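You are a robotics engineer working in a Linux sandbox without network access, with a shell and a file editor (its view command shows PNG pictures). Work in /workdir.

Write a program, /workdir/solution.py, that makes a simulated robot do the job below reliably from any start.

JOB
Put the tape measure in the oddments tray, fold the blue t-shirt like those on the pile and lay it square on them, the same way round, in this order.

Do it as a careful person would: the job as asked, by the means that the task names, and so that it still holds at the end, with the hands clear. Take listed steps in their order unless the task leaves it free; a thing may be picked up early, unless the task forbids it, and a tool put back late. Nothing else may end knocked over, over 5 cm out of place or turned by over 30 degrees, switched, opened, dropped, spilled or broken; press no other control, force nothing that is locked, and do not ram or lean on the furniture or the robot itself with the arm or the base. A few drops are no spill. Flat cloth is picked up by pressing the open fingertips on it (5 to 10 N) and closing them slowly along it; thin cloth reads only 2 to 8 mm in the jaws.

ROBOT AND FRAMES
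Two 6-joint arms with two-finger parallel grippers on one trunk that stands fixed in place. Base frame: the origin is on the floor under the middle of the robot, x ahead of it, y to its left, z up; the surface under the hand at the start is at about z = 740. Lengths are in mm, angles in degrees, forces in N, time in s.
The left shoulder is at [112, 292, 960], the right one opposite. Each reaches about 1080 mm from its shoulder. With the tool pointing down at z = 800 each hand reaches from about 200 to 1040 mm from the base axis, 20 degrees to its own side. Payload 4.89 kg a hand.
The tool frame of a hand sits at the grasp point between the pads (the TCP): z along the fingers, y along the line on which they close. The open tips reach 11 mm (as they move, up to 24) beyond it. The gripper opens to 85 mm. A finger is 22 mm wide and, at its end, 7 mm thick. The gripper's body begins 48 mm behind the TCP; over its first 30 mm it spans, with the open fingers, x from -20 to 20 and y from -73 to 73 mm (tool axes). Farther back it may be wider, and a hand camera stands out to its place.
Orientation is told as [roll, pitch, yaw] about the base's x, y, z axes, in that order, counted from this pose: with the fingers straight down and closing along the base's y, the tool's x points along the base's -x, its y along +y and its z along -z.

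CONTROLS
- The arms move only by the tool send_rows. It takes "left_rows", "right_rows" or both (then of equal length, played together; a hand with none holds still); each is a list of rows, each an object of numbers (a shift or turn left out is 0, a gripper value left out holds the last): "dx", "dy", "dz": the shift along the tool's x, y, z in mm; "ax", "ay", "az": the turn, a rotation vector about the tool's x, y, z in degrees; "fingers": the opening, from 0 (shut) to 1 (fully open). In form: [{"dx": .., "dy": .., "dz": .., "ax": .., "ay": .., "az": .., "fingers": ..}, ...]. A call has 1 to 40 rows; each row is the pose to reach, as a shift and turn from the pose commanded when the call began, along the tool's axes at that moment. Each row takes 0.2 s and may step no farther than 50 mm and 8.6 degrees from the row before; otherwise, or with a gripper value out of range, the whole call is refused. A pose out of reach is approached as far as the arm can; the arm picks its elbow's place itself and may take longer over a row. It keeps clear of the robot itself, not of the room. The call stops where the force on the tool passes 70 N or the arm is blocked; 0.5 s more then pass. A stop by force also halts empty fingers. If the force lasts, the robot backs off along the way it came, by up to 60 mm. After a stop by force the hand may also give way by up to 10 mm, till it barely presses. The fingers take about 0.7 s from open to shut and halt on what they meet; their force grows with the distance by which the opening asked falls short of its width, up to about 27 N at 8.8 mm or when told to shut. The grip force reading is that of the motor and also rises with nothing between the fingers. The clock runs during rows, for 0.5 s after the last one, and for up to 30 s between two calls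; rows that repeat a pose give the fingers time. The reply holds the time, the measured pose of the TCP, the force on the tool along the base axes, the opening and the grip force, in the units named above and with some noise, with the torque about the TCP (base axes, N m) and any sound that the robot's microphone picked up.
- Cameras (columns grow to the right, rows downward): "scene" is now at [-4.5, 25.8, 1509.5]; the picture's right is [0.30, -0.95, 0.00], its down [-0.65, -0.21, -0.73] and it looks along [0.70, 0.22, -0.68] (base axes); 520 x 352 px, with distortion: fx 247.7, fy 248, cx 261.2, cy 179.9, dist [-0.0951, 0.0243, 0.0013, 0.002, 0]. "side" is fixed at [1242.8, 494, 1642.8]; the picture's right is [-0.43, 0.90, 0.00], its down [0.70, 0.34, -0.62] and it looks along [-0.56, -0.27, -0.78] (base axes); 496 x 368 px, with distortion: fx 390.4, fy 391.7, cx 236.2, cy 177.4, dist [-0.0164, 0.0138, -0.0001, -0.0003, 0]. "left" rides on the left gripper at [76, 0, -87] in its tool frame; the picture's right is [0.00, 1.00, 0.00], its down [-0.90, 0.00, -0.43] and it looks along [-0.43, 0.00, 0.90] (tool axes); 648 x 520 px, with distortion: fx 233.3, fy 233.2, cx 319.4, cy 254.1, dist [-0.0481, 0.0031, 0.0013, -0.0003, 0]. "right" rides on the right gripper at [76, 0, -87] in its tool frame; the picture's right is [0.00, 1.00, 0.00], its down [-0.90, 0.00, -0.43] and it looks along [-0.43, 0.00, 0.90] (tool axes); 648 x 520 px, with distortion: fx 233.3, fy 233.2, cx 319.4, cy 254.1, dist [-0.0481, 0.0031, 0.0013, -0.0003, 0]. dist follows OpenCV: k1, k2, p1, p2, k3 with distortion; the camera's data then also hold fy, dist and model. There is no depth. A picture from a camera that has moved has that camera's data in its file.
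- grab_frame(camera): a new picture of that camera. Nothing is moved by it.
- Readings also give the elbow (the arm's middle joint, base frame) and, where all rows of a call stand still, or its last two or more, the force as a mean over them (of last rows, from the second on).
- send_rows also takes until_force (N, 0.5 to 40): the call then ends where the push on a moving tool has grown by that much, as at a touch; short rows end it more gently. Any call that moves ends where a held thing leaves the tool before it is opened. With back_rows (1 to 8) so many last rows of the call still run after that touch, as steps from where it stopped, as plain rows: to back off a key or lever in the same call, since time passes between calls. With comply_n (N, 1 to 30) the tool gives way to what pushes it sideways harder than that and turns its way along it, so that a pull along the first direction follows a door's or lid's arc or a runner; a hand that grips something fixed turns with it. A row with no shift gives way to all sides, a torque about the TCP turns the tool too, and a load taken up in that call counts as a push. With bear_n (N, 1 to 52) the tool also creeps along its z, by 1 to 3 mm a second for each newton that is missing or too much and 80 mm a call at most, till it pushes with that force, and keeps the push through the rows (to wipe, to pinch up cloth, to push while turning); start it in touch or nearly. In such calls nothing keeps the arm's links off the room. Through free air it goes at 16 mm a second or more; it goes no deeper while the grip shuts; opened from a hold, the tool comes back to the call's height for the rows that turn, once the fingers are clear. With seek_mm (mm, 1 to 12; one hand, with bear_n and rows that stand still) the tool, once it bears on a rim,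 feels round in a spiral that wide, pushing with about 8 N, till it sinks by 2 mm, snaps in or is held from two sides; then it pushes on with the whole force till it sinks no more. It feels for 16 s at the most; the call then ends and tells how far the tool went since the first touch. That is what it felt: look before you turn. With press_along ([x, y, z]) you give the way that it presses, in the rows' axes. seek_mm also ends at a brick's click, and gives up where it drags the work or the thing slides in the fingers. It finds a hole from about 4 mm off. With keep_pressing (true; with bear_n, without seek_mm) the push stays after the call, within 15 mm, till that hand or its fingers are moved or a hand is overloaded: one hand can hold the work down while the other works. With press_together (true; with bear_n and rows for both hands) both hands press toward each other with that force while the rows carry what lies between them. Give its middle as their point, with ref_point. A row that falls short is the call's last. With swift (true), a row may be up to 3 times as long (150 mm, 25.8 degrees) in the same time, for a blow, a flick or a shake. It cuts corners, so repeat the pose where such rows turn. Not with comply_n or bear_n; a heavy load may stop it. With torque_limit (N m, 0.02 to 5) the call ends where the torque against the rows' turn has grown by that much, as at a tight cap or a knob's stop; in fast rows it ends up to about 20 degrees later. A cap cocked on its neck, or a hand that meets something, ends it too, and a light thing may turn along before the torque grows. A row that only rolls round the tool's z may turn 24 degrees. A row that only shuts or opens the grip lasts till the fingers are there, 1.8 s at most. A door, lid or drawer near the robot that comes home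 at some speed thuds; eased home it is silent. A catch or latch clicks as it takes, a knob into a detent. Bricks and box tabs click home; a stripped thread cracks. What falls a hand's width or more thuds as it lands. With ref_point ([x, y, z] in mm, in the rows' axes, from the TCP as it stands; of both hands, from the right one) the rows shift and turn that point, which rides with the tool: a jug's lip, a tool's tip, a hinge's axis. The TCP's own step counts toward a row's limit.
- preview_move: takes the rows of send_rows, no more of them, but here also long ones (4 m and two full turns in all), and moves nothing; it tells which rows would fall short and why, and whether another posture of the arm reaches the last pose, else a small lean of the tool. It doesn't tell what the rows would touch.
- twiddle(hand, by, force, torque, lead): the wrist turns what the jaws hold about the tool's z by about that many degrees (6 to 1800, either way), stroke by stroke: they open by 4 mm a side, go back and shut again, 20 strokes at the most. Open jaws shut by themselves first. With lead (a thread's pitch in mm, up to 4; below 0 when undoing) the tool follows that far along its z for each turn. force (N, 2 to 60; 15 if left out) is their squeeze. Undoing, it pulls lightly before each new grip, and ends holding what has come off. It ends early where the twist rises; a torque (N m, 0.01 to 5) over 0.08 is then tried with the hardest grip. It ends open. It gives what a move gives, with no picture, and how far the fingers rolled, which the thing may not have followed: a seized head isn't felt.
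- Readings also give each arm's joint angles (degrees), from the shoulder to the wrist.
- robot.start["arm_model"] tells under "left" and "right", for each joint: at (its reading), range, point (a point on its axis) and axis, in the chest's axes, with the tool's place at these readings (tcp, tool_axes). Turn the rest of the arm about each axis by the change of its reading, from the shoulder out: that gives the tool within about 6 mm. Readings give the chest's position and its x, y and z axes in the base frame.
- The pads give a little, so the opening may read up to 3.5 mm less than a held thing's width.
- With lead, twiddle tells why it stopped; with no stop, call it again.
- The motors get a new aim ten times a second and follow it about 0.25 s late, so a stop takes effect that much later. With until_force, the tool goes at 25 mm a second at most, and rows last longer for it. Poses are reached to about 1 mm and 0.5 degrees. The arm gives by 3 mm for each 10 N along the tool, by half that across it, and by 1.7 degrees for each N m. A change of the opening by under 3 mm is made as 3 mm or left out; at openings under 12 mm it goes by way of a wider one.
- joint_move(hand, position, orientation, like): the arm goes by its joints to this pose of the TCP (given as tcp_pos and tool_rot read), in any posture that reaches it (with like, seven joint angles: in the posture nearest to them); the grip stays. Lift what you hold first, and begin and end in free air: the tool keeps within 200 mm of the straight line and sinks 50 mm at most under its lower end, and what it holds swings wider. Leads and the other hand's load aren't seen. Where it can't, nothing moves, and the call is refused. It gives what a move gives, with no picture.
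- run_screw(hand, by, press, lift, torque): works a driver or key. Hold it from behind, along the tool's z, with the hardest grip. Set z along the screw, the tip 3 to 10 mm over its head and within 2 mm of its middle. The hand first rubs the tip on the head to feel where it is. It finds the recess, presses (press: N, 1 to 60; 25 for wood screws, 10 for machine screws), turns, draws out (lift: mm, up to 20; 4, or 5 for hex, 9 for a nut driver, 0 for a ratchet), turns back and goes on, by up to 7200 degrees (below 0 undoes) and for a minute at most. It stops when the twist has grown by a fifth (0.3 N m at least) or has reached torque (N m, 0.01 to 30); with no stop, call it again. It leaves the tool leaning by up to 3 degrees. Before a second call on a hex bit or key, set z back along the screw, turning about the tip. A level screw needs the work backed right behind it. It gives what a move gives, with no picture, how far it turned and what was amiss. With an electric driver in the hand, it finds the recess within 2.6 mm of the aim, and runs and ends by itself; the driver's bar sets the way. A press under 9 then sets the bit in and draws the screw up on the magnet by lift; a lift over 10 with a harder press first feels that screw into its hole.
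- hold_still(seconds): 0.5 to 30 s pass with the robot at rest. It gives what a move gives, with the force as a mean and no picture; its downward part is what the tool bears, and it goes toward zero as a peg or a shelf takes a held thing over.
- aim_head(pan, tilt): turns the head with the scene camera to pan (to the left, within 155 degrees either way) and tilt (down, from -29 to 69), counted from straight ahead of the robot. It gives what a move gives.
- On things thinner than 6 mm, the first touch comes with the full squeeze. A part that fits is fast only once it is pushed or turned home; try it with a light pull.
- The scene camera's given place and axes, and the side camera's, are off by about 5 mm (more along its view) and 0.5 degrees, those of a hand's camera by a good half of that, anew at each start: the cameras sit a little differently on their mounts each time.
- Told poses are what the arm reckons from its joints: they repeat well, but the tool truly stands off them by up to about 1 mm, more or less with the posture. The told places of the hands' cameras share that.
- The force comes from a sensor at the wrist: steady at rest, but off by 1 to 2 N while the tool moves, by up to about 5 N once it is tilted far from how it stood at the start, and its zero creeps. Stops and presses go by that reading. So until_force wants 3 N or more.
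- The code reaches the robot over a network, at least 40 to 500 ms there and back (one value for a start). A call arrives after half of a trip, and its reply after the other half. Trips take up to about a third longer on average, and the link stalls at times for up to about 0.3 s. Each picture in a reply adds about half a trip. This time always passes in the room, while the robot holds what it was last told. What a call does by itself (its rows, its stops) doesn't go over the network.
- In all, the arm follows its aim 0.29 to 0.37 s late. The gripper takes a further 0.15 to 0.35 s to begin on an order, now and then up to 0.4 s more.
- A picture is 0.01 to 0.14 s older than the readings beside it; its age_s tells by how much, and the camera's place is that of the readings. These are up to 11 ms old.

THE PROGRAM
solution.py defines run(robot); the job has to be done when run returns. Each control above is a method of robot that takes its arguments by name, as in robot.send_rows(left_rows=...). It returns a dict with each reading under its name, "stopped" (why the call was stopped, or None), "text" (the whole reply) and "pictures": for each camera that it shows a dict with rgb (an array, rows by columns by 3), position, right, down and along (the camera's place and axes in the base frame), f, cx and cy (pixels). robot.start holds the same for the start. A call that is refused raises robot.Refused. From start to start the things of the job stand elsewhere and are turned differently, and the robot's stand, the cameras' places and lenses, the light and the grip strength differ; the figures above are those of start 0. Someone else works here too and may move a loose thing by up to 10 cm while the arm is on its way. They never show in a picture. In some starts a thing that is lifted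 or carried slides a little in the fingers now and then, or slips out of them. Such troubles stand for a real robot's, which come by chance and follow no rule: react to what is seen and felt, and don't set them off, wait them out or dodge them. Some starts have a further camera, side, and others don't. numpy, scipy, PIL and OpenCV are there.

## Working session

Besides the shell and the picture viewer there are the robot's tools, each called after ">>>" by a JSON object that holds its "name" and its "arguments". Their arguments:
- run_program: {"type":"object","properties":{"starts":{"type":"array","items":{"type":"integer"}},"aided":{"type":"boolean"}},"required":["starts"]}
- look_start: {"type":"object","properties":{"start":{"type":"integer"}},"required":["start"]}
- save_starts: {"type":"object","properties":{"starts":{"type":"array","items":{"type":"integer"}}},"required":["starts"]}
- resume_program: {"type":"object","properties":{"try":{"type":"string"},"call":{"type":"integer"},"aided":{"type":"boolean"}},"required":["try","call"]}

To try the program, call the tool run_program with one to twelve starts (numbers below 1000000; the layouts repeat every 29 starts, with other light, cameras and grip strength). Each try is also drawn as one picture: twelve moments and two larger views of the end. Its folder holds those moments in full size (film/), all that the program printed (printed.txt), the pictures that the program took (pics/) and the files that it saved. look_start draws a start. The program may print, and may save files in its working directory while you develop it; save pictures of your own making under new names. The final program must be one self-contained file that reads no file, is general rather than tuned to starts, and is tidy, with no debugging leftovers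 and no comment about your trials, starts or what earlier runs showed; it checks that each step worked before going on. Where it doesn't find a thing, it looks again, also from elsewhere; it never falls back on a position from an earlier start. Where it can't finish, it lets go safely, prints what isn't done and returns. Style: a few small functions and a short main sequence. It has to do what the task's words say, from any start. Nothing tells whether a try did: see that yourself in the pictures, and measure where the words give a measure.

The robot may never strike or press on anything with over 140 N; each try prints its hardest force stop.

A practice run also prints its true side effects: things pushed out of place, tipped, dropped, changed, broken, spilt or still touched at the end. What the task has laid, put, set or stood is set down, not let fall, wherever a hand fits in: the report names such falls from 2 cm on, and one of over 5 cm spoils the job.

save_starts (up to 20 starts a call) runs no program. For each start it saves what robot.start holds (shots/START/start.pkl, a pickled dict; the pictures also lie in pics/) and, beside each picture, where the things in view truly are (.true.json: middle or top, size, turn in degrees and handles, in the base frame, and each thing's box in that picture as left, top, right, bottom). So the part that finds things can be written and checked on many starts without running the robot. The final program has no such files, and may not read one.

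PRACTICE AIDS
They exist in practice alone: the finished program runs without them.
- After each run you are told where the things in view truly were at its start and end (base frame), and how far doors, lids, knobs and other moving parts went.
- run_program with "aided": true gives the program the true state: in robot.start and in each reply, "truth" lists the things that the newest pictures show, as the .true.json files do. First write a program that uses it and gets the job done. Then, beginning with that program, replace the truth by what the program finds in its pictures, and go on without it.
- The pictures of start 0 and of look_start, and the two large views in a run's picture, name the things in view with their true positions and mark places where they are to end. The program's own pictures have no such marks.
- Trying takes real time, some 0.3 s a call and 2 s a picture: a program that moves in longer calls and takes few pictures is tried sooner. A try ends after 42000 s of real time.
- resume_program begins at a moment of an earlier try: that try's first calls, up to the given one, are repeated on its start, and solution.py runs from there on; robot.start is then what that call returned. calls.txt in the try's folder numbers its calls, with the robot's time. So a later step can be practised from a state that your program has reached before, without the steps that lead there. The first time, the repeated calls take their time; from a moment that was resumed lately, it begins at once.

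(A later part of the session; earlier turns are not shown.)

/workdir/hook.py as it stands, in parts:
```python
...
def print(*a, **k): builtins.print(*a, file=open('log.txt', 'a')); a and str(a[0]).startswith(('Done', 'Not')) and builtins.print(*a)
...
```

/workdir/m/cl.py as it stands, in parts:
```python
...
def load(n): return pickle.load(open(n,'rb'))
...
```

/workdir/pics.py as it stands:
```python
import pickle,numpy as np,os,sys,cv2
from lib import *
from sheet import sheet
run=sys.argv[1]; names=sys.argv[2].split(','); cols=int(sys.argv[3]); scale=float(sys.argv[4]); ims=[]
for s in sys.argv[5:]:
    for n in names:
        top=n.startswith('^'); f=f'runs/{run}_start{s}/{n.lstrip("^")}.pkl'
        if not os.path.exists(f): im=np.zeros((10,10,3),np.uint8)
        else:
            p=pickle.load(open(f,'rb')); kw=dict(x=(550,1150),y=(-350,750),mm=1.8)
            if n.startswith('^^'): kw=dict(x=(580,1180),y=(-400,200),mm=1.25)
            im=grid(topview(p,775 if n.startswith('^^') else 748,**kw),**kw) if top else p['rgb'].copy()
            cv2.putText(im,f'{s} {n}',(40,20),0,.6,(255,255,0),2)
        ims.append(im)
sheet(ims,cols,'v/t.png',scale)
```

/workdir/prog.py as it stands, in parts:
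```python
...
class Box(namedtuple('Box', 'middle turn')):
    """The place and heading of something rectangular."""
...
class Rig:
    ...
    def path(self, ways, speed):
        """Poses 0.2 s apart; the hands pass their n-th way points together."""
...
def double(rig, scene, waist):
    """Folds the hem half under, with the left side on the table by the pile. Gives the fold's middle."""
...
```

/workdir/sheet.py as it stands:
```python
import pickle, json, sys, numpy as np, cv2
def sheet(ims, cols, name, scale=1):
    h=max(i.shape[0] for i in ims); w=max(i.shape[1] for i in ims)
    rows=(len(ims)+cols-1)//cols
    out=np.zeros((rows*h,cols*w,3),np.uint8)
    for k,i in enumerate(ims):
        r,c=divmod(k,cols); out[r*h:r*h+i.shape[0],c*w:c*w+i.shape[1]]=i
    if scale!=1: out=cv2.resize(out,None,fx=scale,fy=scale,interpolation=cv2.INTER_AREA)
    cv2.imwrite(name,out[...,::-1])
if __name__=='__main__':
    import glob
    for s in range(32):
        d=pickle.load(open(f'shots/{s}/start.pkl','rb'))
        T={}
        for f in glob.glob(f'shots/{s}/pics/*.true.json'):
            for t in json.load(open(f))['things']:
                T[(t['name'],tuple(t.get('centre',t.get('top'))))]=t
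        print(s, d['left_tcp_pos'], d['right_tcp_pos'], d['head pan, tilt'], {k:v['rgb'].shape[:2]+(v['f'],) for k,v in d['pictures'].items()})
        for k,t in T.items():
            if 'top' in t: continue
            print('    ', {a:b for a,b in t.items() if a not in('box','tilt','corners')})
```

View /workdir/v/t.png

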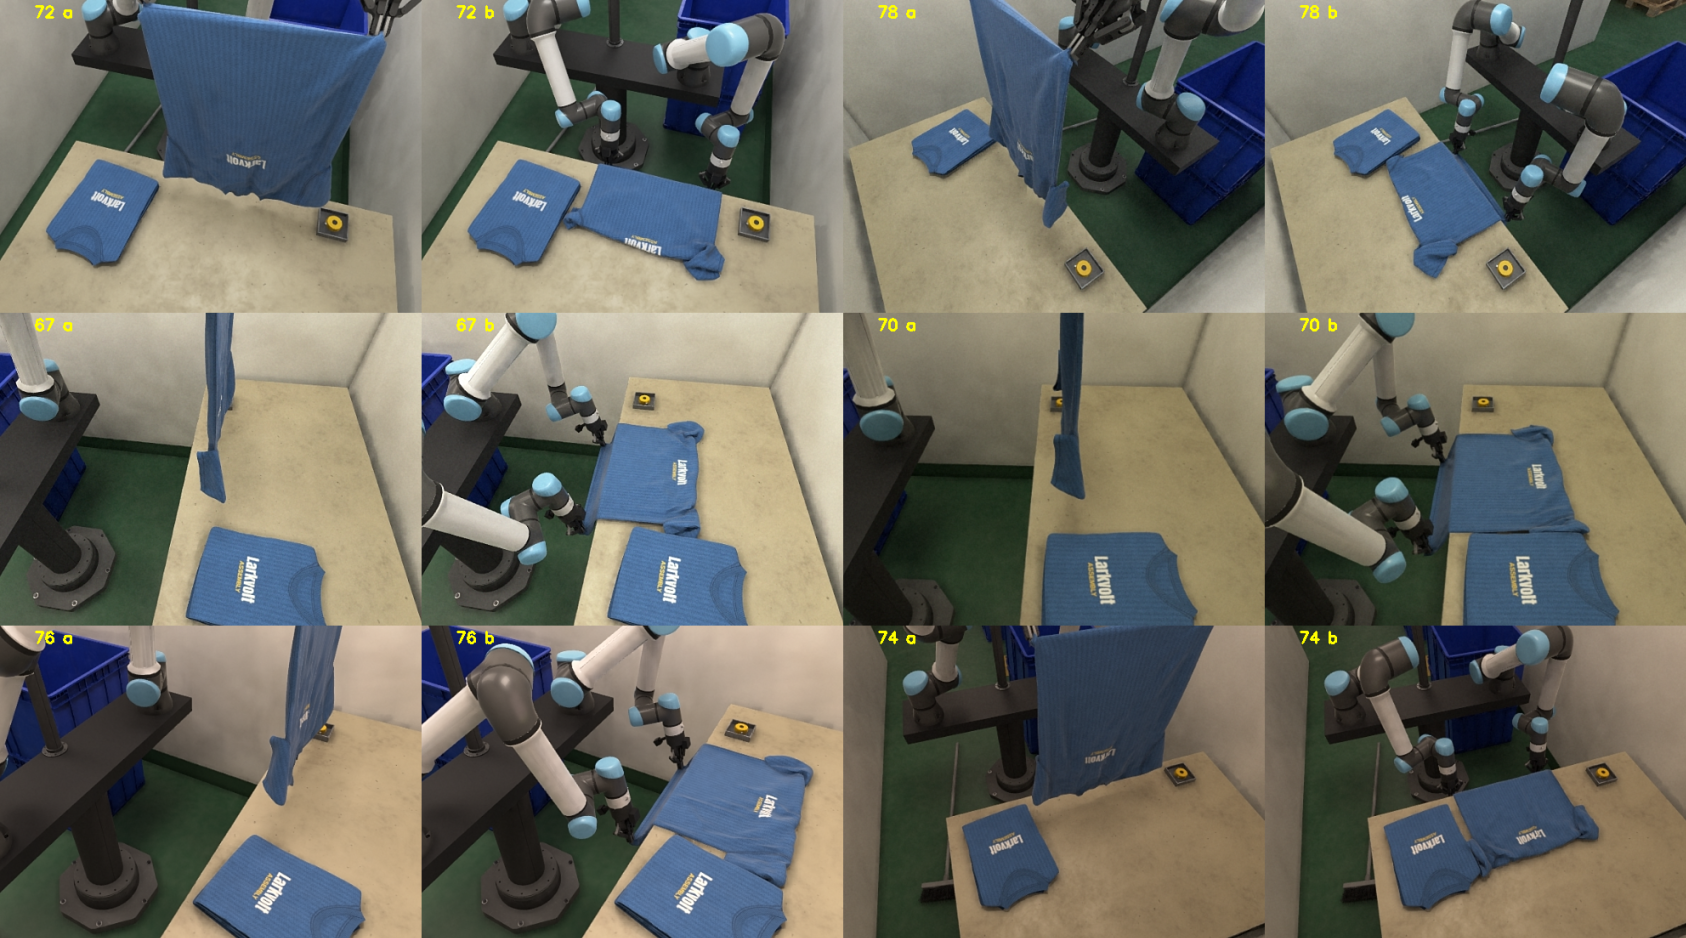

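```bash
cd /workdir; cat > tmp5.py <<'E'
import glob,pickle,numpy as np,os
for f in sorted(glob.glob('runs/0*_start*/a*.pkl')):
    p=pickle.load(open(f,'rb'))
    t=[t for t in (p.get('truth') or []) if t['name']=='blue works t-shirt']
    if not t: print(f,'-'); continue
    t=t[0]; o=np.array(t['own_corners']); m=o[:2].mean(0)
    print(f,'neck',(np.array(t['neck'])-m).round(),'r',(o[2]-m).round(),'l',(o[3]-m).round())
E
python3 tmp5.py | cut -c6-140
```

```text
003_start0/a_left.pkl neck [-124. -106.   15.] r [220. -38.  33.] l [222. -48.  27.]
003_start0/a_right.pkl neck [-124. -106.   15.] r [220. -38.  33.] l [222. -48.  27.]
004_start1/a.pkl neck [  10.   64. -578.] r [  67. -152. -486.] l [ 106.  136. -476.]
004_start5/a.pkl neck [   2.    0. -601.] r [  78. -146. -484.] l [  24.  218. -507.]
005_start0/a.pkl neck [   3.   -5. -622.] r [ -12. -238. -518.] l [  -4.  236. -520.]
005_start1/a.pkl neck [   8.   12. -620.] r [ -52. -212. -523.] l [  74.  247. -499.]
005_start11/a.pkl neck [   4.   50. -625.] r [ -18. -222. -536.] l [ 102.  258. -495.]
005_start18/a.pkl neck [   0.    7. -619.] r [  10. -251. -516.] l [  11.  249. -495.]
005_start2/a.pkl neck [  -2.   16. -626.] r [  30. -244. -528.] l [   4.  238. -499.]
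005_start5/a.pkl neck [   7.   -2. -618.] r [   8. -249. -517.] l [ -14.  234. -507.]
007_start0/a.pkl neck [  35.   12. -624.] r [  81. -248. -517.] l [  20.  227. -504.]
007_start1/a.pkl neck [  48.    6. -624.] r [  28. -238. -526.] l [  38.  244. -511.]
007_start10/a.pkl neck [  41.    2. -616.] r [  62. -246. -522.] l [  13.  238. -496.]
007_start11/a.pkl neck [  38.   14. -612.] r [  34. -248. -519.] l [  32.  244. -492.]
007_start14/a.pkl neck [  54.   13. -623.] r [  52. -251. -523.] l [  40.  241. -514.]
007_start18/a.pkl neck [  52.   12. -622.] r [  32. -237. -522.] l [  36.  243. -514.]
007_start2/a.pkl neck [  37.   16. -627.] r [  44. -238. -534.] l [  32.  244. -512.]
007_start23/a.pkl neck [  43.   -3. -620.] r [  56. -254. -520.] l [  24.  240. -504.]
007_start4/a.pkl neck [  52.   -9. -617.] r [  62. -252. -516.] l [  36.  242. -516.]
007_start5/a.pkl neck [  46.   -2. -618.] r [  49. -252. -520.] l [  28.  240. -506.]
007_start7/a.pkl neck [  60.    6. -620.] r [  40. -238. -523.] l [  38.  252. -487.]
007_start9/a.pkl neck [  25.    4. -612.] r [  37. -248. -518.] l [  13.  233. -486.]
010_start0/a.pkl neck [  20.    9. -624.] r [  -2. -228. -526.] l [   0.  245. -503.]
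010_start0/a_scene.pkl neck [  26.    9. -624.] r [   0. -229. -526.] l [  -4.  237. -503.]
010_start1/a.pkl neck [  22.    8. -624.] r [  10. -236. -527.] l [   6.  250. -508.]
010_start1/a_scene.pkl neck [  26.    8. -624.] r [  16. -235. -527.] l [   6.  256. -507.]
010_start14/a.pkl neck [  10.    4. -625.] r [   6. -224. -520.] l [  -6.  233. -518.]
010_start14/a_scene.pkl neck [  12.    4. -626.] r [   6. -226. -520.] l [  -4.  221. -518.]
010_start19/a.pkl neck [  10.   13. -634.] r [  17. -247. -539.] l [   5.  248. -524.]
010_start19/a_scene.pkl neck [  15.   13. -634.] r [  14. -241. -540.] l [ -13.  249. -523.]
010_start2/a.pkl neck [  12.   19. -624.] r [  16. -236. -534.] l [   8.  236. -484.]
010_start2/a_scene.pkl neck [  18.   18. -624.] r [   4. -231. -534.] l [   4.  237. -482.]
010_start20/a.pkl neck [  14.   26. -614.] r [  14. -234. -522.] l [  18.  243. -498.]
010_start20/a_scene.pkl neck [  18.   26. -614.] r [  10. -236. -522.] l [   8.  246. -498.]
010_start27/a.pkl neck [  20.   -4. -616.] r [  66. -218. -516.] l [ -14.  238. -511.]
010_start27/a_scene.pkl neck [  20.   -4. -616.] r [  62. -212. -516.] l [ -10.  236. -512.]
010_start3/a.pkl neck [  12.   10. -616.] r [  22. -244. -524.] l [  18.  246. -502.]
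010_start3/a_scene.pkl neck [  18.   10. -616.] r [  22. -248. -524.] l [  20.  251. -500.]
010_start5/a.pkl neck [  17.   52. -638.] r [  10. -224. -564.] l [  16.  255. -508.]
010_start5/a_scene.pkl neck [  24.   52. -637.] r [   0. -220. -563.] l [  14.  242. -507.]
010_start7/a.pkl neck [  19.   24. -615.] r [   3. -236. -523.] l [  15.  244. -481.]
010_start7/a_scene.pkl neck [  22.   24. -615.] r [   7. -228. -524.] l [   5.  252. -480.]
010_start8/a.pkl neck [  21.   30. -630.] r [  19. -238. -544.] l [  25.  244. -506.]
010_start8/a_scene.pkl neck [  19.   32. -630.] r [  29. -234. -544.] l [   3.  254. -506.]
010_start9/a.pkl neck [  21.    3. -612.] r [  32. -251. -518.] l [   0.  237. -494.]
010_start9/a_scene.pkl neck [  23.    4. -612.] r [  33. -250. -518.] l [   1.  235. -494.]
012_start58/a.pkl neck [  24.    2. -613.] r [  32. -263. -518.] l [  12.  251. -499.]
012_start60/a.pkl neck [  26.    5. -620.] r [  16. -242. -524.] l [   6.  239. -490.]
012_start64/a.pkl neck [  17.   26. -618.] r [   8. -240. -522.] l [  37.  238. -490.]
012_start67/a.pkl neck [  16.    1. -613.] r [  24. -247. -517.] l [   6.  241. -502.]
012_start70/a.pkl neck [  22.   10. -627.] r [   2. -234. -528.] l [  -4.  238. -494.]
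012_start72/a.pkl neck [  22.   44. -631.] r [  10. -227. -557.] l [   6.  253. -503.]
012_start74/a.pkl neck [  13.   -2. -625.] r [  14. -242. -523.] l [  -3.  226. -500.]
012_start76/a.pkl neck [  18.    6. -624.] r [  12. -240. -520.] l [   8.  236. -508.]
012_start78/a.pkl neck [  27.   52. -637.] r [   8. -216. -566.] l [  23.  254. -505.]
012_start80/a.pkl neck [  17.   16. -608.] r [  21. -244. -518.] l [  14.  258. -498.]
012_start85/a.pkl neck [  20.  -12. -613.] r [  46. -264. -513.] l [   0.  236. -507.]
```

```bash
cd /workdir; grep -vE '^(survey|take_tape|set_down|bring|jaws_set|jaws_take|stow|#read|#take|[0-9-])' runs/012_start74/log.txt | cut -c1-330 | tail -32; for s in 58 85 67 76 80 74 60 64 70; do echo $s; grep -E '^(jaws_stack_pinch|jaws_double_pinch|stack[0-9] )' runs/012_start$s/log.txt | cut -c1-160; done
```

```text
jaws_double_pinch2 t=137.4  l [791, 402, 742] lean 0 F[-1, 0, 6] gap 3.6@17.0 | r [790, -9, 743] lean 0 F[0, 0, 2] gap 4.0@6.4
double_pinch2 t=139.1  l [788, 402, 797] lean 0 F[0, -1, -1] gap 3.6@16.9 | r [788, -9, 796] lean 0 F[0, 0, -1] gap 4.0@6.1
    c {'own_corners': [[610.0, 395.0, 563.0], [627.0, -54.0, 595.0], [961.0, -38.0, 760.0], [921.0, 461.0, 748.0]], 'neck': [868.0, 184.0, 742.0], 'top_z': 814.0, 'lies_open': 0.5, 'corners': [[1022.0, -31.0, 764.0], [980.0, 456.0, 744.0], [610.0, 395.0, 563.0], [627.0, -54.0, 595.0]]}
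double1 t=144.8  l [1037, 80, 1180] lean 58 F[2, -3, -4] gap 3.6@16.9 | r [1036, -327, 1180] lean 45 F[1, 1, 1] gap 4.0@6.1
    d {'own_corners': [[993.0, 86.0, 848.0], [997.0, -353.0, 877.0], [1039.0, -371.0, 951.0], [1059.0, 107.0, 1001.0]], 'neck': [1055.0, -105.0, 852.0], 'top_z': 1190.0, 'lies_open': 0.13, 'corners': [[1116.0, 129.0, 983.0], [993.0, 86.0, 848.0], [1013.0, -371.0, 962.0], [1101.0, -381.0, 946.0]]}
double2 t=149.3  l [679, 79, 760] lean 25 F[2, -1, -1] gap 3.6@16.5 | r [679, -326, 761] lean 25 F[1, 0, 1] gap 4.3@6.5
jaws_double1 t=150.9  l [679, 79, 760] lean 25 F[2, -2, -1] gap 32.4@0.1 | r [679, -326, 762] lean 25 F[0, -1, 1] gap 32.4@0.1
double3 t=152.6  l [669, 80, 827] lean 25 F[1, -2, -1] gap 32.4@0.1 | r [668, -326, 829] lean 25 F[0, 0, 1] gap 32.4@0.1
    e {'own_corners': [[946.0, 79.0, 743.0], [962.0, -363.0, 742.0], [895.0, -378.0, 741.0], [849.0, 112.0, 751.0]], 'neck': [1005.0, -102.0, 782.0], 'top_z': 797.0, 'lies_open': 0.46, 'corners': [[962.0, -363.0, 742.0], [876.0, 167.0, 743.0], [673.0, 98.0, 759.0], [676.0, -353.0, 742.0]]}
#double  fold=[ 679.  -122.7  740. ] far=1037.5400425584203
side_grips1 t=156.5  l [765, 157, 1070] lean 14 F[1, -2, -1] gap 32.4@0.1 | r [766, -134, 1070] lean 14 F[1, 0, 0] gap 32.4@0.0
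side_grips2 t=159.6  l [692, 139, 942] lean 18 F[1, -1, -1] gap 32.4@0.1 | r [949, -66, 943] lean 27 F[0, -1, 1] gap 32.4@0.1
#side_grips  near=672.0 far=994.0 mark=Box(middle=array([ 808.8, -115.8,  782. ]), turn=3.012787342071533) shoulder=971.8895962912778 hem=994.0 first=[692.   29.2 742. ] second=[979.   24.1 742. ]
stack_pinch1 t=162.1  l [692, 28, 751] lean 18 F[1, -1, -1] gap 42.4@0.0 | r [979, 23, 752] lean 27 F[1, 0, 2] gap 76.8@0.6
jaws_stack_pinch1 t=168.5  l [695, 28, 747] lean 18 F[0, 0, 7] gap 6.5@8.3 | r [983, 25, 749] lean 27 F[0, -1, 8] gap 2.9@42.5
jaws_stack_pinch2 t=170.8  l [695, 28, 748] lean 18 F[2, -1, 0] gap 4.3@34.8 | r [983, 25, 749] lean 27 F[0, -1, 8] gap 2.9@42.9
stack_pinch2 t=172.5  l [692, 30, 800] lean 18 F[1, -1, -2] gap 4.3@34.8 | r [979, 23, 802] lean 27 F[0, 0, 1] gap 2.9@42.6
    f {'own_corners': [[945.0, 89.0, 751.0], [973.0, -350.0, 749.0], [906.0, -369.0, 743.0], [842.0, 95.0, 752.0]], 'neck': [1005.0, -75.0, 781.0], 'top_z': 822.0, 'lies_open': 0.44, 'corners': [[973.0, -350.0, 749.0], [945.0, 89.0, 751.0], [659.0, 73.0, 772.0], [681.0, -347.0, 758.0]]}
stack1 t=177.2  l [722, -180, 1289] lean 40 F[5, -2, -4] gap 4.0@34.5 | r [1017, -151, 1290] lean 65 F[-1, -1, 2] gap 2.4@43.4
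    g {'own_corners': [[712.0, -149.0, 985.0], [785.0, -150.0, 787.0], [921.0, -157.0, 808.0], [851.0, -130.0, 1117.0]], 'neck': [1033.0, -151.0, 1174.0], 'top_z': 1303.0, 'lies_open': 0.09, 'corners': [[1055.0, -168.0, 1098.0], [1043.0, -154.0, 1246.0], [713.0, -93.0, 1004.0], [687.0, -267.0, 892.0]]}
stack2 t=180.5  l [744, -365, 1078] lean 46 F[5, -3, -3] gap 4.0@33.9 | r [1039, -331, 1077] lean 49 F[-1, -1, 2] gap 2.4@43.2
    h {'own_corners': [[727.0, -299.0, 794.0], [783.0, -169.0, 781.0], [930.0, -185.0, 782.0], [874.0, -318.0, 905.0]], 'neck': [1055.0, -325.0, 959.0], 'top_z': 1092.0, 'lies_open': 0.2, 'corners': [[1075.0, -336.0, 883.0], [940.0, -162.0, 789.0], [692.0, -199.0, 775.0], [704.0, -390.0, 880.0]]}
stack3 t=184.4  l [711, -78, 801] lean 28 F[4, -2, -2] gap 4.0@34.2 | r [1006, -58, 800] lean 27 F[0, -1, 1] gap 2.4@42.9
    k {'own_corners': [[717.0, -283.0, 786.0], [782.0, -168.0, 781.0], [930.0, -183.0, 782.0], [859.0, -220.0, 802.0]], 'neck': [1035.0, -168.0, 782.0], 'top_z': 836.0, 'lies_open': 0.29, 'corners': [[1040.0, -308.0, 790.0], [1014.0, -56.0, 795.0], [681.0, -72.0, 784.0], [667.0, -353.0, 798.0]]}
jaws_stack1 t=186.3  l [712, -78, 800] lean 28 F[3, -2, -2] gap 31.9@0.1 | r [1006, -59, 800] lean 27 F[0, 0, 1] gap 32.4@0.1
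stack4 t=187.9  l [704, -70, 868] lean 28 F[3, -2, -2] gap 31.9@0.1 | r [996, -65, 867] lean 27 F[0, -1, 1] gap 32.4@0.2
inspect1 t=190.8  l [734, 132, 1059] lean 18 F[1, -1, -1] gap 31.9@0.1 | r [824, -198, 1139] lean 8 F[0, 0, 1] gap 32.4@0.1
    m {'own_corners': [[717.0, -284.0, 787.0], [782.0, -168.0, 781.0], [930.0, -183.0, 782.0], [861.0, -221.0, 802.0]], 'neck': [1037.0, -170.0, 781.0], 'top_z': 836.0, 'lies_open': 0.31, 'corners': [[1039.0, -308.0, 790.0], [1014.0, -62.0, 791.0], [685.0, -72.0, 786.0], [668.0, -355.0, 797.0]]}
#inspect  mark=Box(middle=array([ 845.5, -208.9,  804. ]), turn=14.03624439239502) centred=True
Not done: fold the t-shirt and lay it square on the pile (it does not lie square on the pile).
jaws_give_up1 t=193.4  l [734, 131, 1059] lean 18 F[1, -2, -1] gap 85.2@0.0 | r [824, -198, 1139] lean 8 F[0, 0, 0] gap 85.2@0.0
give_up1 t=194.4  l [734, 131, 1059] lean 18 F[1, -1, -1] gap 85.2@0.1 | r [824, -198, 1139] lean 8 F[1, 0, 0] gap 85.2@0.0
58
jaws_double_pinch1 t=97.6  l [741, 430, 742] lean 1 F[0, 0, 6] gap 5.5@7.5 | r [738, 21, 742] lean 0 F[-1, -1, 6] gap 4.0@5.9
jaws_double_pinch2 t=104.3  l [741, 430, 743] lean 1 F[0, 0, 1] gap 5.2@7.0 | r [738, 21, 743] lean 0 F[-1, 0, 3] gap 2.8@38.5
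jaws_stack_pinch1 t=137.6  l [638, 63, 747] lean 18 F[-1, 0, 7] gap 4.0@37.9 | r [926, 65, 747] lean 19 F[-2, -1, 9] gap 6.8@22.7
stack1 t=144.9  l [744, -180, 1288] lean 40 F[2, 1, 1] gap 3.5@36.9 | r [1027, -97, 1291] lean 81 F[-6, -2, -5] gap 6.8@21.7
stack2 t=148.8  l [798, -357, 1078] lean 57 F[0, 0, 3] gap 3.5@36.5 | r [1081, -270, 1077] lean 67 F[-5, 0, -3] gap 6.8@22.2
stack3 t=153.4  l [714, -84, 799] lean 29 F[0, -1, 2] gap 3.5@37.2 | r [1001, -7, 798] lean 32 F[-2, 0, 1] gap 6.8@21.2
stack4 t=157.5  l [704, -77, 865] lean 29 F[-1, 0, 2] gap 32.8@0.0 | r [991, -16, 863] lean 32 F[-1, 1, -1] gap 32.8@0.0
85
jaws_double_pinch1 t=94.4  l [800, 427, 743] lean 0 F[1, 1, 7] gap 4.4@6.5 | r [799, 18, 743] lean 1 F[1, 0, 7] gap 4.0@11.9
jaws_double_pinch2 t=100.8  l [800, 427, 743] lean 0 F[1, 1, 1] gap 4.4@6.8 | r [798, 18, 743] lean 1 F[0, 0, 2] gap 3.2@40.7
jaws_stack_pinch1 t=129.4  l [685, 48, 747] lean 18 F[1, 0, 8] gap 2.0@41.1 | r [981, 46, 749] lean 30 F[-2, -1, 8] gap 5.2@27.9
jaws_stack_pinch2 t=132.1  l [682, 47, 752] lean 18 F[0, 0, 0] gap 32.0@0.0 | r [976, 44, 752] lean 30 F[0, 0, 0] gap 32.0@0.1
jaws_stack_pinch3 t=149.9  l [686, 60, 746] lean 18 F[1, 2, 9] gap 6.4@5.1 | r [983, 63, 750] lean 33 F[0, -2, 10] gap 7.6@30.7
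jaws_stack_pinch4 t=152.6  l [687, 60, 748] lean 18 F[0, 1, 2] gap 2.4@40.9 | r [983, 63, 750] lean 33 F[0, -2, 10] gap 7.6@30.3
stack1 t=158.6  l [765, -198, 1290] lean 45 F[3, 2, -2] gap 2.4@40.9 | r [1054, -107, 1289] lean 86 F[-2, -2, -1] gap 7.2@28.8
stack2 t=162.1  l [841, -359, 1084] lean 76 F[2, 3, -1] gap 2.4@40.9 | r [1132, -271, 1077] lean 74 F[-3, -1, -1] gap 7.2@28.0
stack3 t=165.8  l [765, -90, 803] lean 29 F[2, 1, 1] gap 2.4@41.0 | r [1056, -7, 815] lean 50 F[-1, -2, 0] gap 7.2@28.3
stack4 t=169.1  l [755, -82, 869] lean 29 F[0, 1, 0] gap 32.4@0.0 | r [1041, -17, 876] lean 50 F[0, -1, -1] gap 32.0@0.1
67
jaws_double_pinch1 t=130.4  l [792, 440, 743] lean 0 F[0, 0, 6] gap 4.4@7.7 | r [791, 31, 744] lean 0 F[0, -1, 6] gap 4.7@9.3
jaws_double_pinch2 t=137.5  l [792, 440, 744] lean 0 F[0, 0, 1] gap 3.1@37.1 | r [791, 31, 744] lean 0 F[0, 0, 1] gap 4.4@7.9
jaws_stack_pinch1 t=172.1  l [692, 41, 747] lean 18 F[-1, 0, 7] gap 4.4@10.0 | r [972, 32, 750] lean 26 F[0, -1, 7] gap 6.8@18.8
jaws_stack_pinch2 t=174.3  l [691, 41, 747] lean 18 F[0, 0, 4] gap 3.1@37.1 | r [972, 32, 750] lean 26 F[0, -1, 7] gap 6.8@18.5
stack1 t=181.4  l [785, -124, 1289] lean 42 F[1, 0, 1] gap 3.1@37.1 | r [1069, -154, 1290] lean 81 F[-3, 0, -3] gap 6.0@16.0
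stack2 t=186.0  l [769, -308, 1077] lean 39 F[0, 0, 2] gap 3.1@36.8 | r [1052, -336, 1076] lean 50 F[-2, 1, -2] gap 5.2@36.6
stack3 t=190.4  l [795, -22, 801] lean 28 F[0, -1, 2] gap 3.1@36.6 | r [1079, -63, 812] lean 52 F[-2, 0, -1] gap 5.2@36.7
stack4 t=194.7  l [789, -13, 868] lean 28 F[0, 0, 1] gap 32.0@0.0 | r [1061, -74, 871] lean 52 F[-2, 1, -2] gap 32.0@0.1
76
jaws_double_pinch1 t=77.3  l [746, 456, 742] lean 0 F[1, 1, 6] gap 3.7@19.5 | r [747, 45, 742] lean 0 F[-1, -1, 6] gap 3.7@20.2
jaws_stack_pinch1 t=105.5  l [630, 53, 746] lean 18 F[1, 1, 8] gap 3.7@19.6 | r [916, 47, 746] lean 15 F[0, 0, 8] gap 7.1@17.2
stack1 t=111.5  l [674, -114, 1288] lean 40 F[4, 3, -1] gap 3.1@20.4 | r [964, -160, 1290] lean 56 F[-1, 0, 0] gap 6.8@16.5
stack2 t=114.7  l [646, -295, 1077] lean 38 F[3, 4, -1] gap 3.1@19.5 | r [935, -340, 1077] lean 38 F[0, 1, 0] gap 6.8@16.5
stack3 t=118.4  l [690, -10, 802] lean 28 F[3, 2, 0] gap 3.1@20.1 | r [977, -67, 802] lean 23 F[-1, 1, 1] gap 6.8@16.6
stack4 t=121.6  l [684, 1, 869] lean 28 F[2, 2, -1] gap 32.5@0.1 | r [968, -71, 869] lean 23 F[1, 0, 0] gap 31.9@0.1
80
jaws_double_pinch1 t=74.1  l [792, 436, 742] lean 0 F[-2, 0, 7] gap 4.5@6.7 | r [790, 27, 743] lean 0 F[0, 0, 6] gap 3.2@36.2
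jaws_double_pinch2 t=76.1  l [792, 435, 743] lean 0 F[-1, 0, 3] gap 3.2@35.8 | r [791, 27, 743] lean 0 F[0, 0, 6] gap 3.2@35.9
jaws_stack_pinch1 t=106.4  l [689, 57, 747] lean 18 F[-1, 1, 7] gap 3.8@13.0 | r [977, 53, 749] lean 30 F[0, -2, 8] gap 5.8@6.0
jaws_stack_pinch2 t=109.0  l [689, 57, 748] lean 18 F[-1, 1, 2] gap 2.9@35.9 | r [977, 53, 750] lean 30 F[0, -1, 3] gap 3.2@30.7
stack1 t=115.3  l [737, -178, 1289] lean 41 F[0, 2, 0] gap 2.9@35.8 | r [1026, -118, 1289] lean 74 F[1, -2, 1] gap 3.2@30.6
stack2 t=118.5  l [778, -360, 1077] lean 52 F[-2, 2, 1] gap 2.9@35.9 | r [1065, -294, 1078] lean 58 F[1, -1, 1] gap 3.2@30.8
stack3 t=122.4  l [716, -77, 801] lean 28 F[-1, 1, 1] gap 2.9@35.5 | r [1004, -26, 800] lean 29 F[0, 0, 1] gap 3.2@31.0
stack4 t=125.8  l [707, -69, 869] lean 28 F[-2, 1, 1] gap 32.0@0.0 | r [994, -34, 867] lean 29 F[0, 0, 0] gap 32.3@0.0
74
jaws_double_pinch1 t=130.9  l [791, 402, 742] lean 0 F[0, 0, 6] gap 3.6@17.8 | r [790, -9, 742] lean 0 F[-1, 0, 6] gap 4.0@6.1
jaws_double_pinch2 t=137.4  l [791, 402, 742] lean 0 F[-1, 0, 6] gap 3.6@17.0 | r [790, -9, 743] lean 0 F[0, 0, 2] gap 4.0@6.4
jaws_stack_pinch1 t=168.5  l [695, 28, 747] lean 18 F[0, 0, 7] gap 6.5@8.3 | r [983, 25, 749] lean 27 F[0, -1, 8] gap 2.9@42.5
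jaws_stack_pinch2 t=170.8  l [695, 28, 748] lean 18 F[2, -1, 0] gap 4.3@34.8 | r [983, 25, 749] lean 27 F[0, -1, 8] gap 2.9@42.9
stack1 t=177.2  l [722, -180, 1289] lean 40 F[5, -2, -4] gap 4.0@34.5 | r [1017, -151, 1290] lean 65 F[-1, -1, 2] gap 2.4@43.4
stack2 t=180.5  l [744, -365, 1078] lean 46 F[5, -3, -3] gap 4.0@33.9 | r [1039, -331, 1077] lean 49 F[-1, -1, 2] gap 2.4@43.2
stack3 t=184.4  l [711, -78, 801] lean 28 F[4, -2, -2] gap 4.0@34.2 | r [1006, -58, 800] lean 27 F[0, -1, 1] gap 2.4@42.9
stack4 t=187.9  l [704, -70, 868] lean 28 F[3, -2, -2] gap 31.9@0.1 | r [996, -65, 867] lean 27 F[0, -1, 1] gap 32.4@0.2
60
jaws_double_pinch1 t=76.3  l [738, 511, 743] lean 0 F[0, 0, 6] gap 4.7@5.9 | r [738, 100, 742] lean 0 F[1, 0, 6] gap 3.1@45.1
jaws_double_pinch2 t=82.7  l [738, 511, 743] lean 0 F[0, 0, 1] gap 4.3@4.9 | r [738, 100, 742] lean 0 F[0, 0, 6] gap 3.1@44.7
jaws_stack_pinch1 t=111.6  l [633, 140, 746] lean 18 F[-1, 0, 8] gap 3.1@44.8 | r [929, 133, 749] lean 31 F[-1, 0, 8] gap 5.9@34.6
stack1 t=117.9  l [711, -60, 1289] lean 40 F[1, -2, -2] gap 2.8@44.6 | r [1013, -44, 1289] lean 74 F[-4, 0, 0] gap 5.6@33.6
stack2 t=121.2  l [722, -245, 1077] lean 38 F[1, -2, -1] gap 2.8@44.8 | r [1025, -225, 1077] lean 45 F[-2, 0, 0] gap 5.6@33.3
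stack3 t=125.2  l [704, 43, 802] lean 29 F[0, -2, 0] gap 2.8@45.6 | r [1006, 52, 802] lean 39 F[-2, -1, 2] gap 5.6@33.7
stack4 t=128.4  l [696, 53, 868] lean 28 F[0, -1, -1] gap 31.9@0.1 | r [994, 42, 866] lean 39 F[-1, 0, 0] gap 32.9@0.1
64
jaws_double_pinch1 t=104.3  l [739, 496, 743] lean 0 F[0, 0, 6] gap 3.4@28.4 | r [740, 87, 743] lean 0 F[0, 0, 5] gap 3.4@28.5
jaws_stack_pinch1 t=136.8  l [638, 109, 747] lean 18 F[1, 1, 6] gap 3.4@29.2 | r [925, 100, 749] lean 24 F[-2, 0, 7] gap 6.8@20.7
stack1 t=143.7  l [699, -80, 1289] lean 40 F[2, 0, -1] gap 3.0@28.8 | r [997, -83, 1289] lean 70 F[-1, -1, -1] gap 6.8@20.4
stack2 t=147.5  l [702, -265, 1078] lean 38 F[1, 0, -1] gap 3.0@28.4 | r [998, -263, 1077] lean 39 F[-1, 0, -1] gap 6.8@20.3
stack3 t=151.9  l [700, 24, 801] lean 28 F[2, -1, 0] gap 3.0@28.9 | r [998, 10, 799] lean 30 F[-2, 0, 1] gap 6.8@19.7
stack4 t=156.2  l [694, 34, 869] lean 28 F[0, 0, 0] gap 32.3@0.0 | r [988, 2, 866] lean 30 F[-1, 0, 0] gap 32.7@0.0
70
jaws_double_pinch1 t=87.8  l [752, 478, 743] lean 0 F[0, 0, 6] gap 4.4@6.4 | r [753, 70, 743] lean 0 F[0, 0, 6] gap 4.0@9.0
jaws_double_pinch2 t=95.1  l [752, 477, 743] lean 0 F[0, 0, 4] gap 4.4@5.9 | r [753, 70, 744] lean 0 F[0, 0, 2] gap 3.6@44.4
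jaws_stack_pinch1 t=126.7  l [642, 94, 747] lean 18 F[2, 1, 9] gap 3.6@17.9 | r [924, 82, 748] lean 21 F[0, 0, 7] gap 6.0@31.0
stack1 t=132.8  l [686, -82, 1289] lean 40 F[4, 1, -1] gap 3.6@16.9 | r [977, -88, 1289] lean 65 F[1, 0, -1] gap 5.6@28.6
stack2 t=136.1  l [683, -270, 1078] lean 38 F[4, 1, -1] gap 3.2@16.9 | r [976, -269, 1075] lean 39 F[-1, 0, 0] gap 5.6@29.0
stack3 t=139.9  l [684, 19, 801] lean 29 F[3, -1, 1] gap 3.2@16.1 | r [976, 5, 802] lean 25 F[-1, -1, 1] gap 5.6@29.0
stack4 t=143.4  l [677, 28, 867] lean 29 F[1, 1, -1] gap 32.4@0.1 | r [968, 0, 868] lean 25 F[1, 0, 0] gap 32.8@0.1
```

```bash
cd /workdir; cat > tmp5.py <<'E'
import glob,pickle,numpy as np,os,sys
def T(f):
    if not os.path.exists(f): return None
    p=pickle.load(open(f,'rb')); t=[t for t in (p.get('truth') or []) if t['name']=='blue works t-shirt']
    return t[0] if t else None
for s in sys.argv[2:]:
    for n in 'de':
        t=T(f'runs/{sys.argv[1]}_start{s}/{n}.pkl')
        if t: print(s,n,np.array(t['own_corners']).astype(int).tolist(),'neck',t['neck'])
    os.system(f"grep -E '^(#side|double[12] )' runs/{sys.argv[1]}_start{s}/log.txt | sed 's/Box(middle=array//g' | cut -c1-190")
E
python3 tmp5.py 012 58 85 67 76 80 74 60 64 70; python3 pics.py 012 ^side_grips1_left 3 .9 58 85 67 76 80 74 60 64 70
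```

```text
double1 t=112.6  l [1047, 111, 1180] lean 57 F[-3, 0, 3] gap 4.8@3.7 | r [1048, -297, 1178] lean 45 F[-2, 0, -1] gap 2.8@39.1
double2 t=117.9  l [627, 112, 761] lean 25 F[-1, 0, 2] gap 3.2@38.5 | r [630, -294, 761] lean 25 F[0, 0, 1] gap 2.8@38.4
#side_grips  near=616.0 far=948.0 mark=([755.4, -81.4, 782. ]), turn=5.710592269897461) shoulder=913.1729908546029 hem=948.0 first=[636.   63.6 742. ] second=[923.2  63.9 742. ]
double1 t=107.9  l [1046, 106, 1180] lean 57 F[0, 1, -2] gap 4.4@6.1 | r [1047, -300, 1180] lean 45 F[0, 0, -1] gap 3.2@40.4
double2 t=112.3  l [675, 106, 760] lean 25 F[1, 0, 0] gap 4.0@5.5 | r [675, -300, 760] lean 25 F[1, 0, 0] gap 3.2@40.9
#side_grips  near=662.0 far=996.0 mark=([808.6, -98.3, 782. ]), turn=4.236394882202148) shoulder=969.2615877994257 hem=990.7384122005743 first=[682.   46.7 742. ] second=[975.7  44.  742. ]
#side_grips  near=662.0 far=990.0 mark=([811.6, -85.2, 782. ]), turn=6.632514476776123) shoulder=967.5505563266796 hem=990.0 first=[682.   59.8 742. ] second=[975.   61.9 742. ]
double1 t=145.8  l [1043, 94, 1180] lean 57 F[-1, 0, 2] gap 3.1@36.3 | r [1041, -314, 1180] lean 45 F[-1, 1, -1] gap 3.9@6.8
double2 t=150.8  l [677, 92, 760] lean 25 F[0, 0, 1] gap 3.1@36.8 | r [676, -315, 761] lean 25 F[0, 0, 0] gap 3.9@7.0
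#side_grips  near=670.0 far=982.0 mark=([ 810., -102.,  782.]), turn=0.0) shoulder=979.0 hem=982.0 first=[690.  43. 742.] second=[967.  32. 742.]
double1 t=85.2  l [1044, 100, 1181] lean 58 F[2, 3, 0] gap 3.7@19.6 | r [1045, -305, 1180] lean 45 F[1, 1, 0] gap 3.7@19.1
double2 t=89.8  l [623, 102, 760] lean 25 F[3, 1, 0] gap 3.7@19.9 | r [623, -305, 800] lean 25 F[1, 1, 1] gap 3.7@19.6
#side_grips  near=608.0 far=934.0 mark=([759.3, -92.5, 782. ]), turn=2.12109637260437) shoulder=924.1317904302543 hem=927.8682095697457 first=[628.   52.5 742. ] second=[912.9  45.7 742. ]
double1 t=83.4  l [1046, 109, 1180] lean 57 F[-4, 2, 0] gap 3.2@35.8 | r [1045, -299, 1178] lean 45 F[0, 0, 1] gap 3.2@36.3
double2 t=87.8  l [677, 109, 762] lean 25 F[-1, 1, 1] gap 3.2@35.1 | r [679, -297, 761] lean 25 F[1, 0, 1] gap 3.2@36.1
#side_grips  near=668.0 far=998.0 mark=([799.1, -87.2, 782. ]), turn=3.301865577697754) shoulder=961.5746578077078 hem=998.0 first=[688.   57.8 742. ] second=[971.6  53.3 742. ]
double1 t=144.8  l [1037, 80, 1180] lean 58 F[2, -3, -4] gap 3.6@16.9 | r [1036, -327, 1180] lean 45 F[1, 1, 1] gap 4.0@6.1
double2 t=149.3  l [679, 79, 760] lean 25 F[2, -1, -1] gap 3.6@16.5 | r [679, -326, 761] lean 25 F[1, 0, 1] gap 4.3@6.5
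#side_grips  near=672.0 far=994.0 mark=([ 808.8, -115.8,  782. ]), turn=3.012787342071533) shoulder=971.8895962912778 hem=994.0 first=[692.   29.2 742. ] second=[979.   24.1 742. ]
double1 t=90.0  l [1065, 188, 1180] lean 55 F[-3, -2, -2] gap 3.1@44.7 | r [1066, -217, 1181] lean 52 F[-1, 1, 1] gap 3.1@45.0
double2 t=94.9  l [626, 188, 759] lean 25 F[-1, 0, -1] gap 3.1@45.3 | r [626, -217, 760] lean 25 F[0, 0, 1] gap 3.1@45.1
#side_grips  near=610.0 far=942.0 mark=([753.2,  -4.1, 782. ]), turn=1.9749338626861572) shoulder=918.3164176605807 hem=937.6835823394193 first=[630.  140.9 742. ] second=[922.7 133.8 742. ]
double1 t=112.7  l [1062, 157, 1179] lean 56 F[2, 0, -2] gap 3.4@28.5 | r [1059, -253, 1180] lean 50 F[-1, 0, 0] gap 3.4@28.6
double2 t=118.0  l [628, 158, 759] lean 25 F[1, 0, 0] gap 3.4@29.0 | r [625, -249, 761] lean 25 F[1, 0, 0] gap 3.4@28.8
#side_grips  near=614.0 far=938.0 mark=([759., -35., 782.]), turn=0.0) shoulder=927.9999389648438 hem=936.0000610351562 first=[634. 110. 742.] second=[921.  99. 742.]
double1 t=103.3  l [1059, 148, 1179] lean 57 F[1, 2, -2] gap 4.4@4.4 | r [1060, -256, 1179] lean 48 F[0, 2, -1] gap 3.2@44.5
double2 t=108.0  l [627, 150, 762] lean 25 F[1, 1, -2] gap 4.4@5.2 | r [629, -253, 761] lean 25 F[1, 1, 0] gap 3.2@44.6
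#side_grips  near=618.0 far=936.0 mark=([755.3, -50. , 782. ]), turn=-1.2188644409179688) shoulder=926.6586320743208 hem=936.0 first=[638.  95. 742.] second=[921.   81.6 742. ]
58 d [[1031, 168, 869], [1037, -309, 857], [1068, -338, 967], [1059, 162, 970]] neck [1062.0, -84.0, 850.0]
58 e [[891, 174, 742], [936, -306, 781], [828, -364, 744], [837, 154, 744]] neck [950.0, -73.0, 783.0]
85 d [[1019, 127, 862], [1014, -319, 859], [1054, -355, 964], [1071, 146, 968]] neck [1054.0, -98.0, 853.0]
85 e [[955, 138, 742], [980, -320, 766], [882, -361, 742], [880, 154, 746]] neck [996.0, -93.0, 784.0]
67 d [[991, 107, 861], [1015, -339, 860], [1054, -352, 960], [1064, 138, 970]] neck [1052.0, -104.0, 850.0]
67 e [[945, 109, 753], [955, -327, 757], [896, -346, 741], [860, 134, 741]] neck [981.0, -106.0, 784.0]
76 d [[1014, 137, 871], [1017, -322, 875], [1044, -348, 955], [1062, 144, 972]] neck [1059.0, -85.0, 849.0]
76 e [[921, 134, 742], [914, -337, 772], [846, -343, 742], [832, 151, 741]] neck [954.0, -81.0, 781.0]
80 d [[999, 125, 860], [1021, -320, 859], [1047, -348, 963], [1071, 154, 966]] neck [1054.0, -91.0, 851.0]
80 e [[897, 106, 742], [978, -321, 769], [870, -358, 741], [892, 146, 741]] neck [985.0, -87.0, 786.0]
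74 d [[993, 86, 848], [997, -353, 877], [1039, -371, 951], [1059, 107, 1001]] neck [1055.0, -105.0, 852.0]
74 e [[946, 79, 743], [962, -363, 742], [895, -378, 741], [849, 112, 751]] neck [1005.0, -102.0, 782.0]
60 d [[1014, 187, 862], [1039, -241, 865], [1068, -258, 973], [1078, 237, 983]] neck [1077.0, -14.0, 851.0]
60 e [[894, 206, 746], [927, -226, 758], [828, -265, 741], [805, 223, 747]] neck [948.0, -6.0, 785.0]
64 d [[1038, 196, 871], [1047, -271, 876], [1064, -315, 956], [1083, 197, 970]] neck [1071.0, -32.0, 848.0]
64 e [[923, 196, 742], [911, -267, 763], [846, -296, 741], [842, 195, 743]] neck [953.0, -30.0, 781.0]
70 d [[1011, 187, 864], [1036, -277, 860], [1055, -312, 968], [1063, 206, 977]] neck [1068.0, -52.0, 854.0]
70 e [[927, 190, 742], [903, -270, 756], [800, -298, 741], [822, 198, 741]] neck [943.0, -53.0, 788.0]
```

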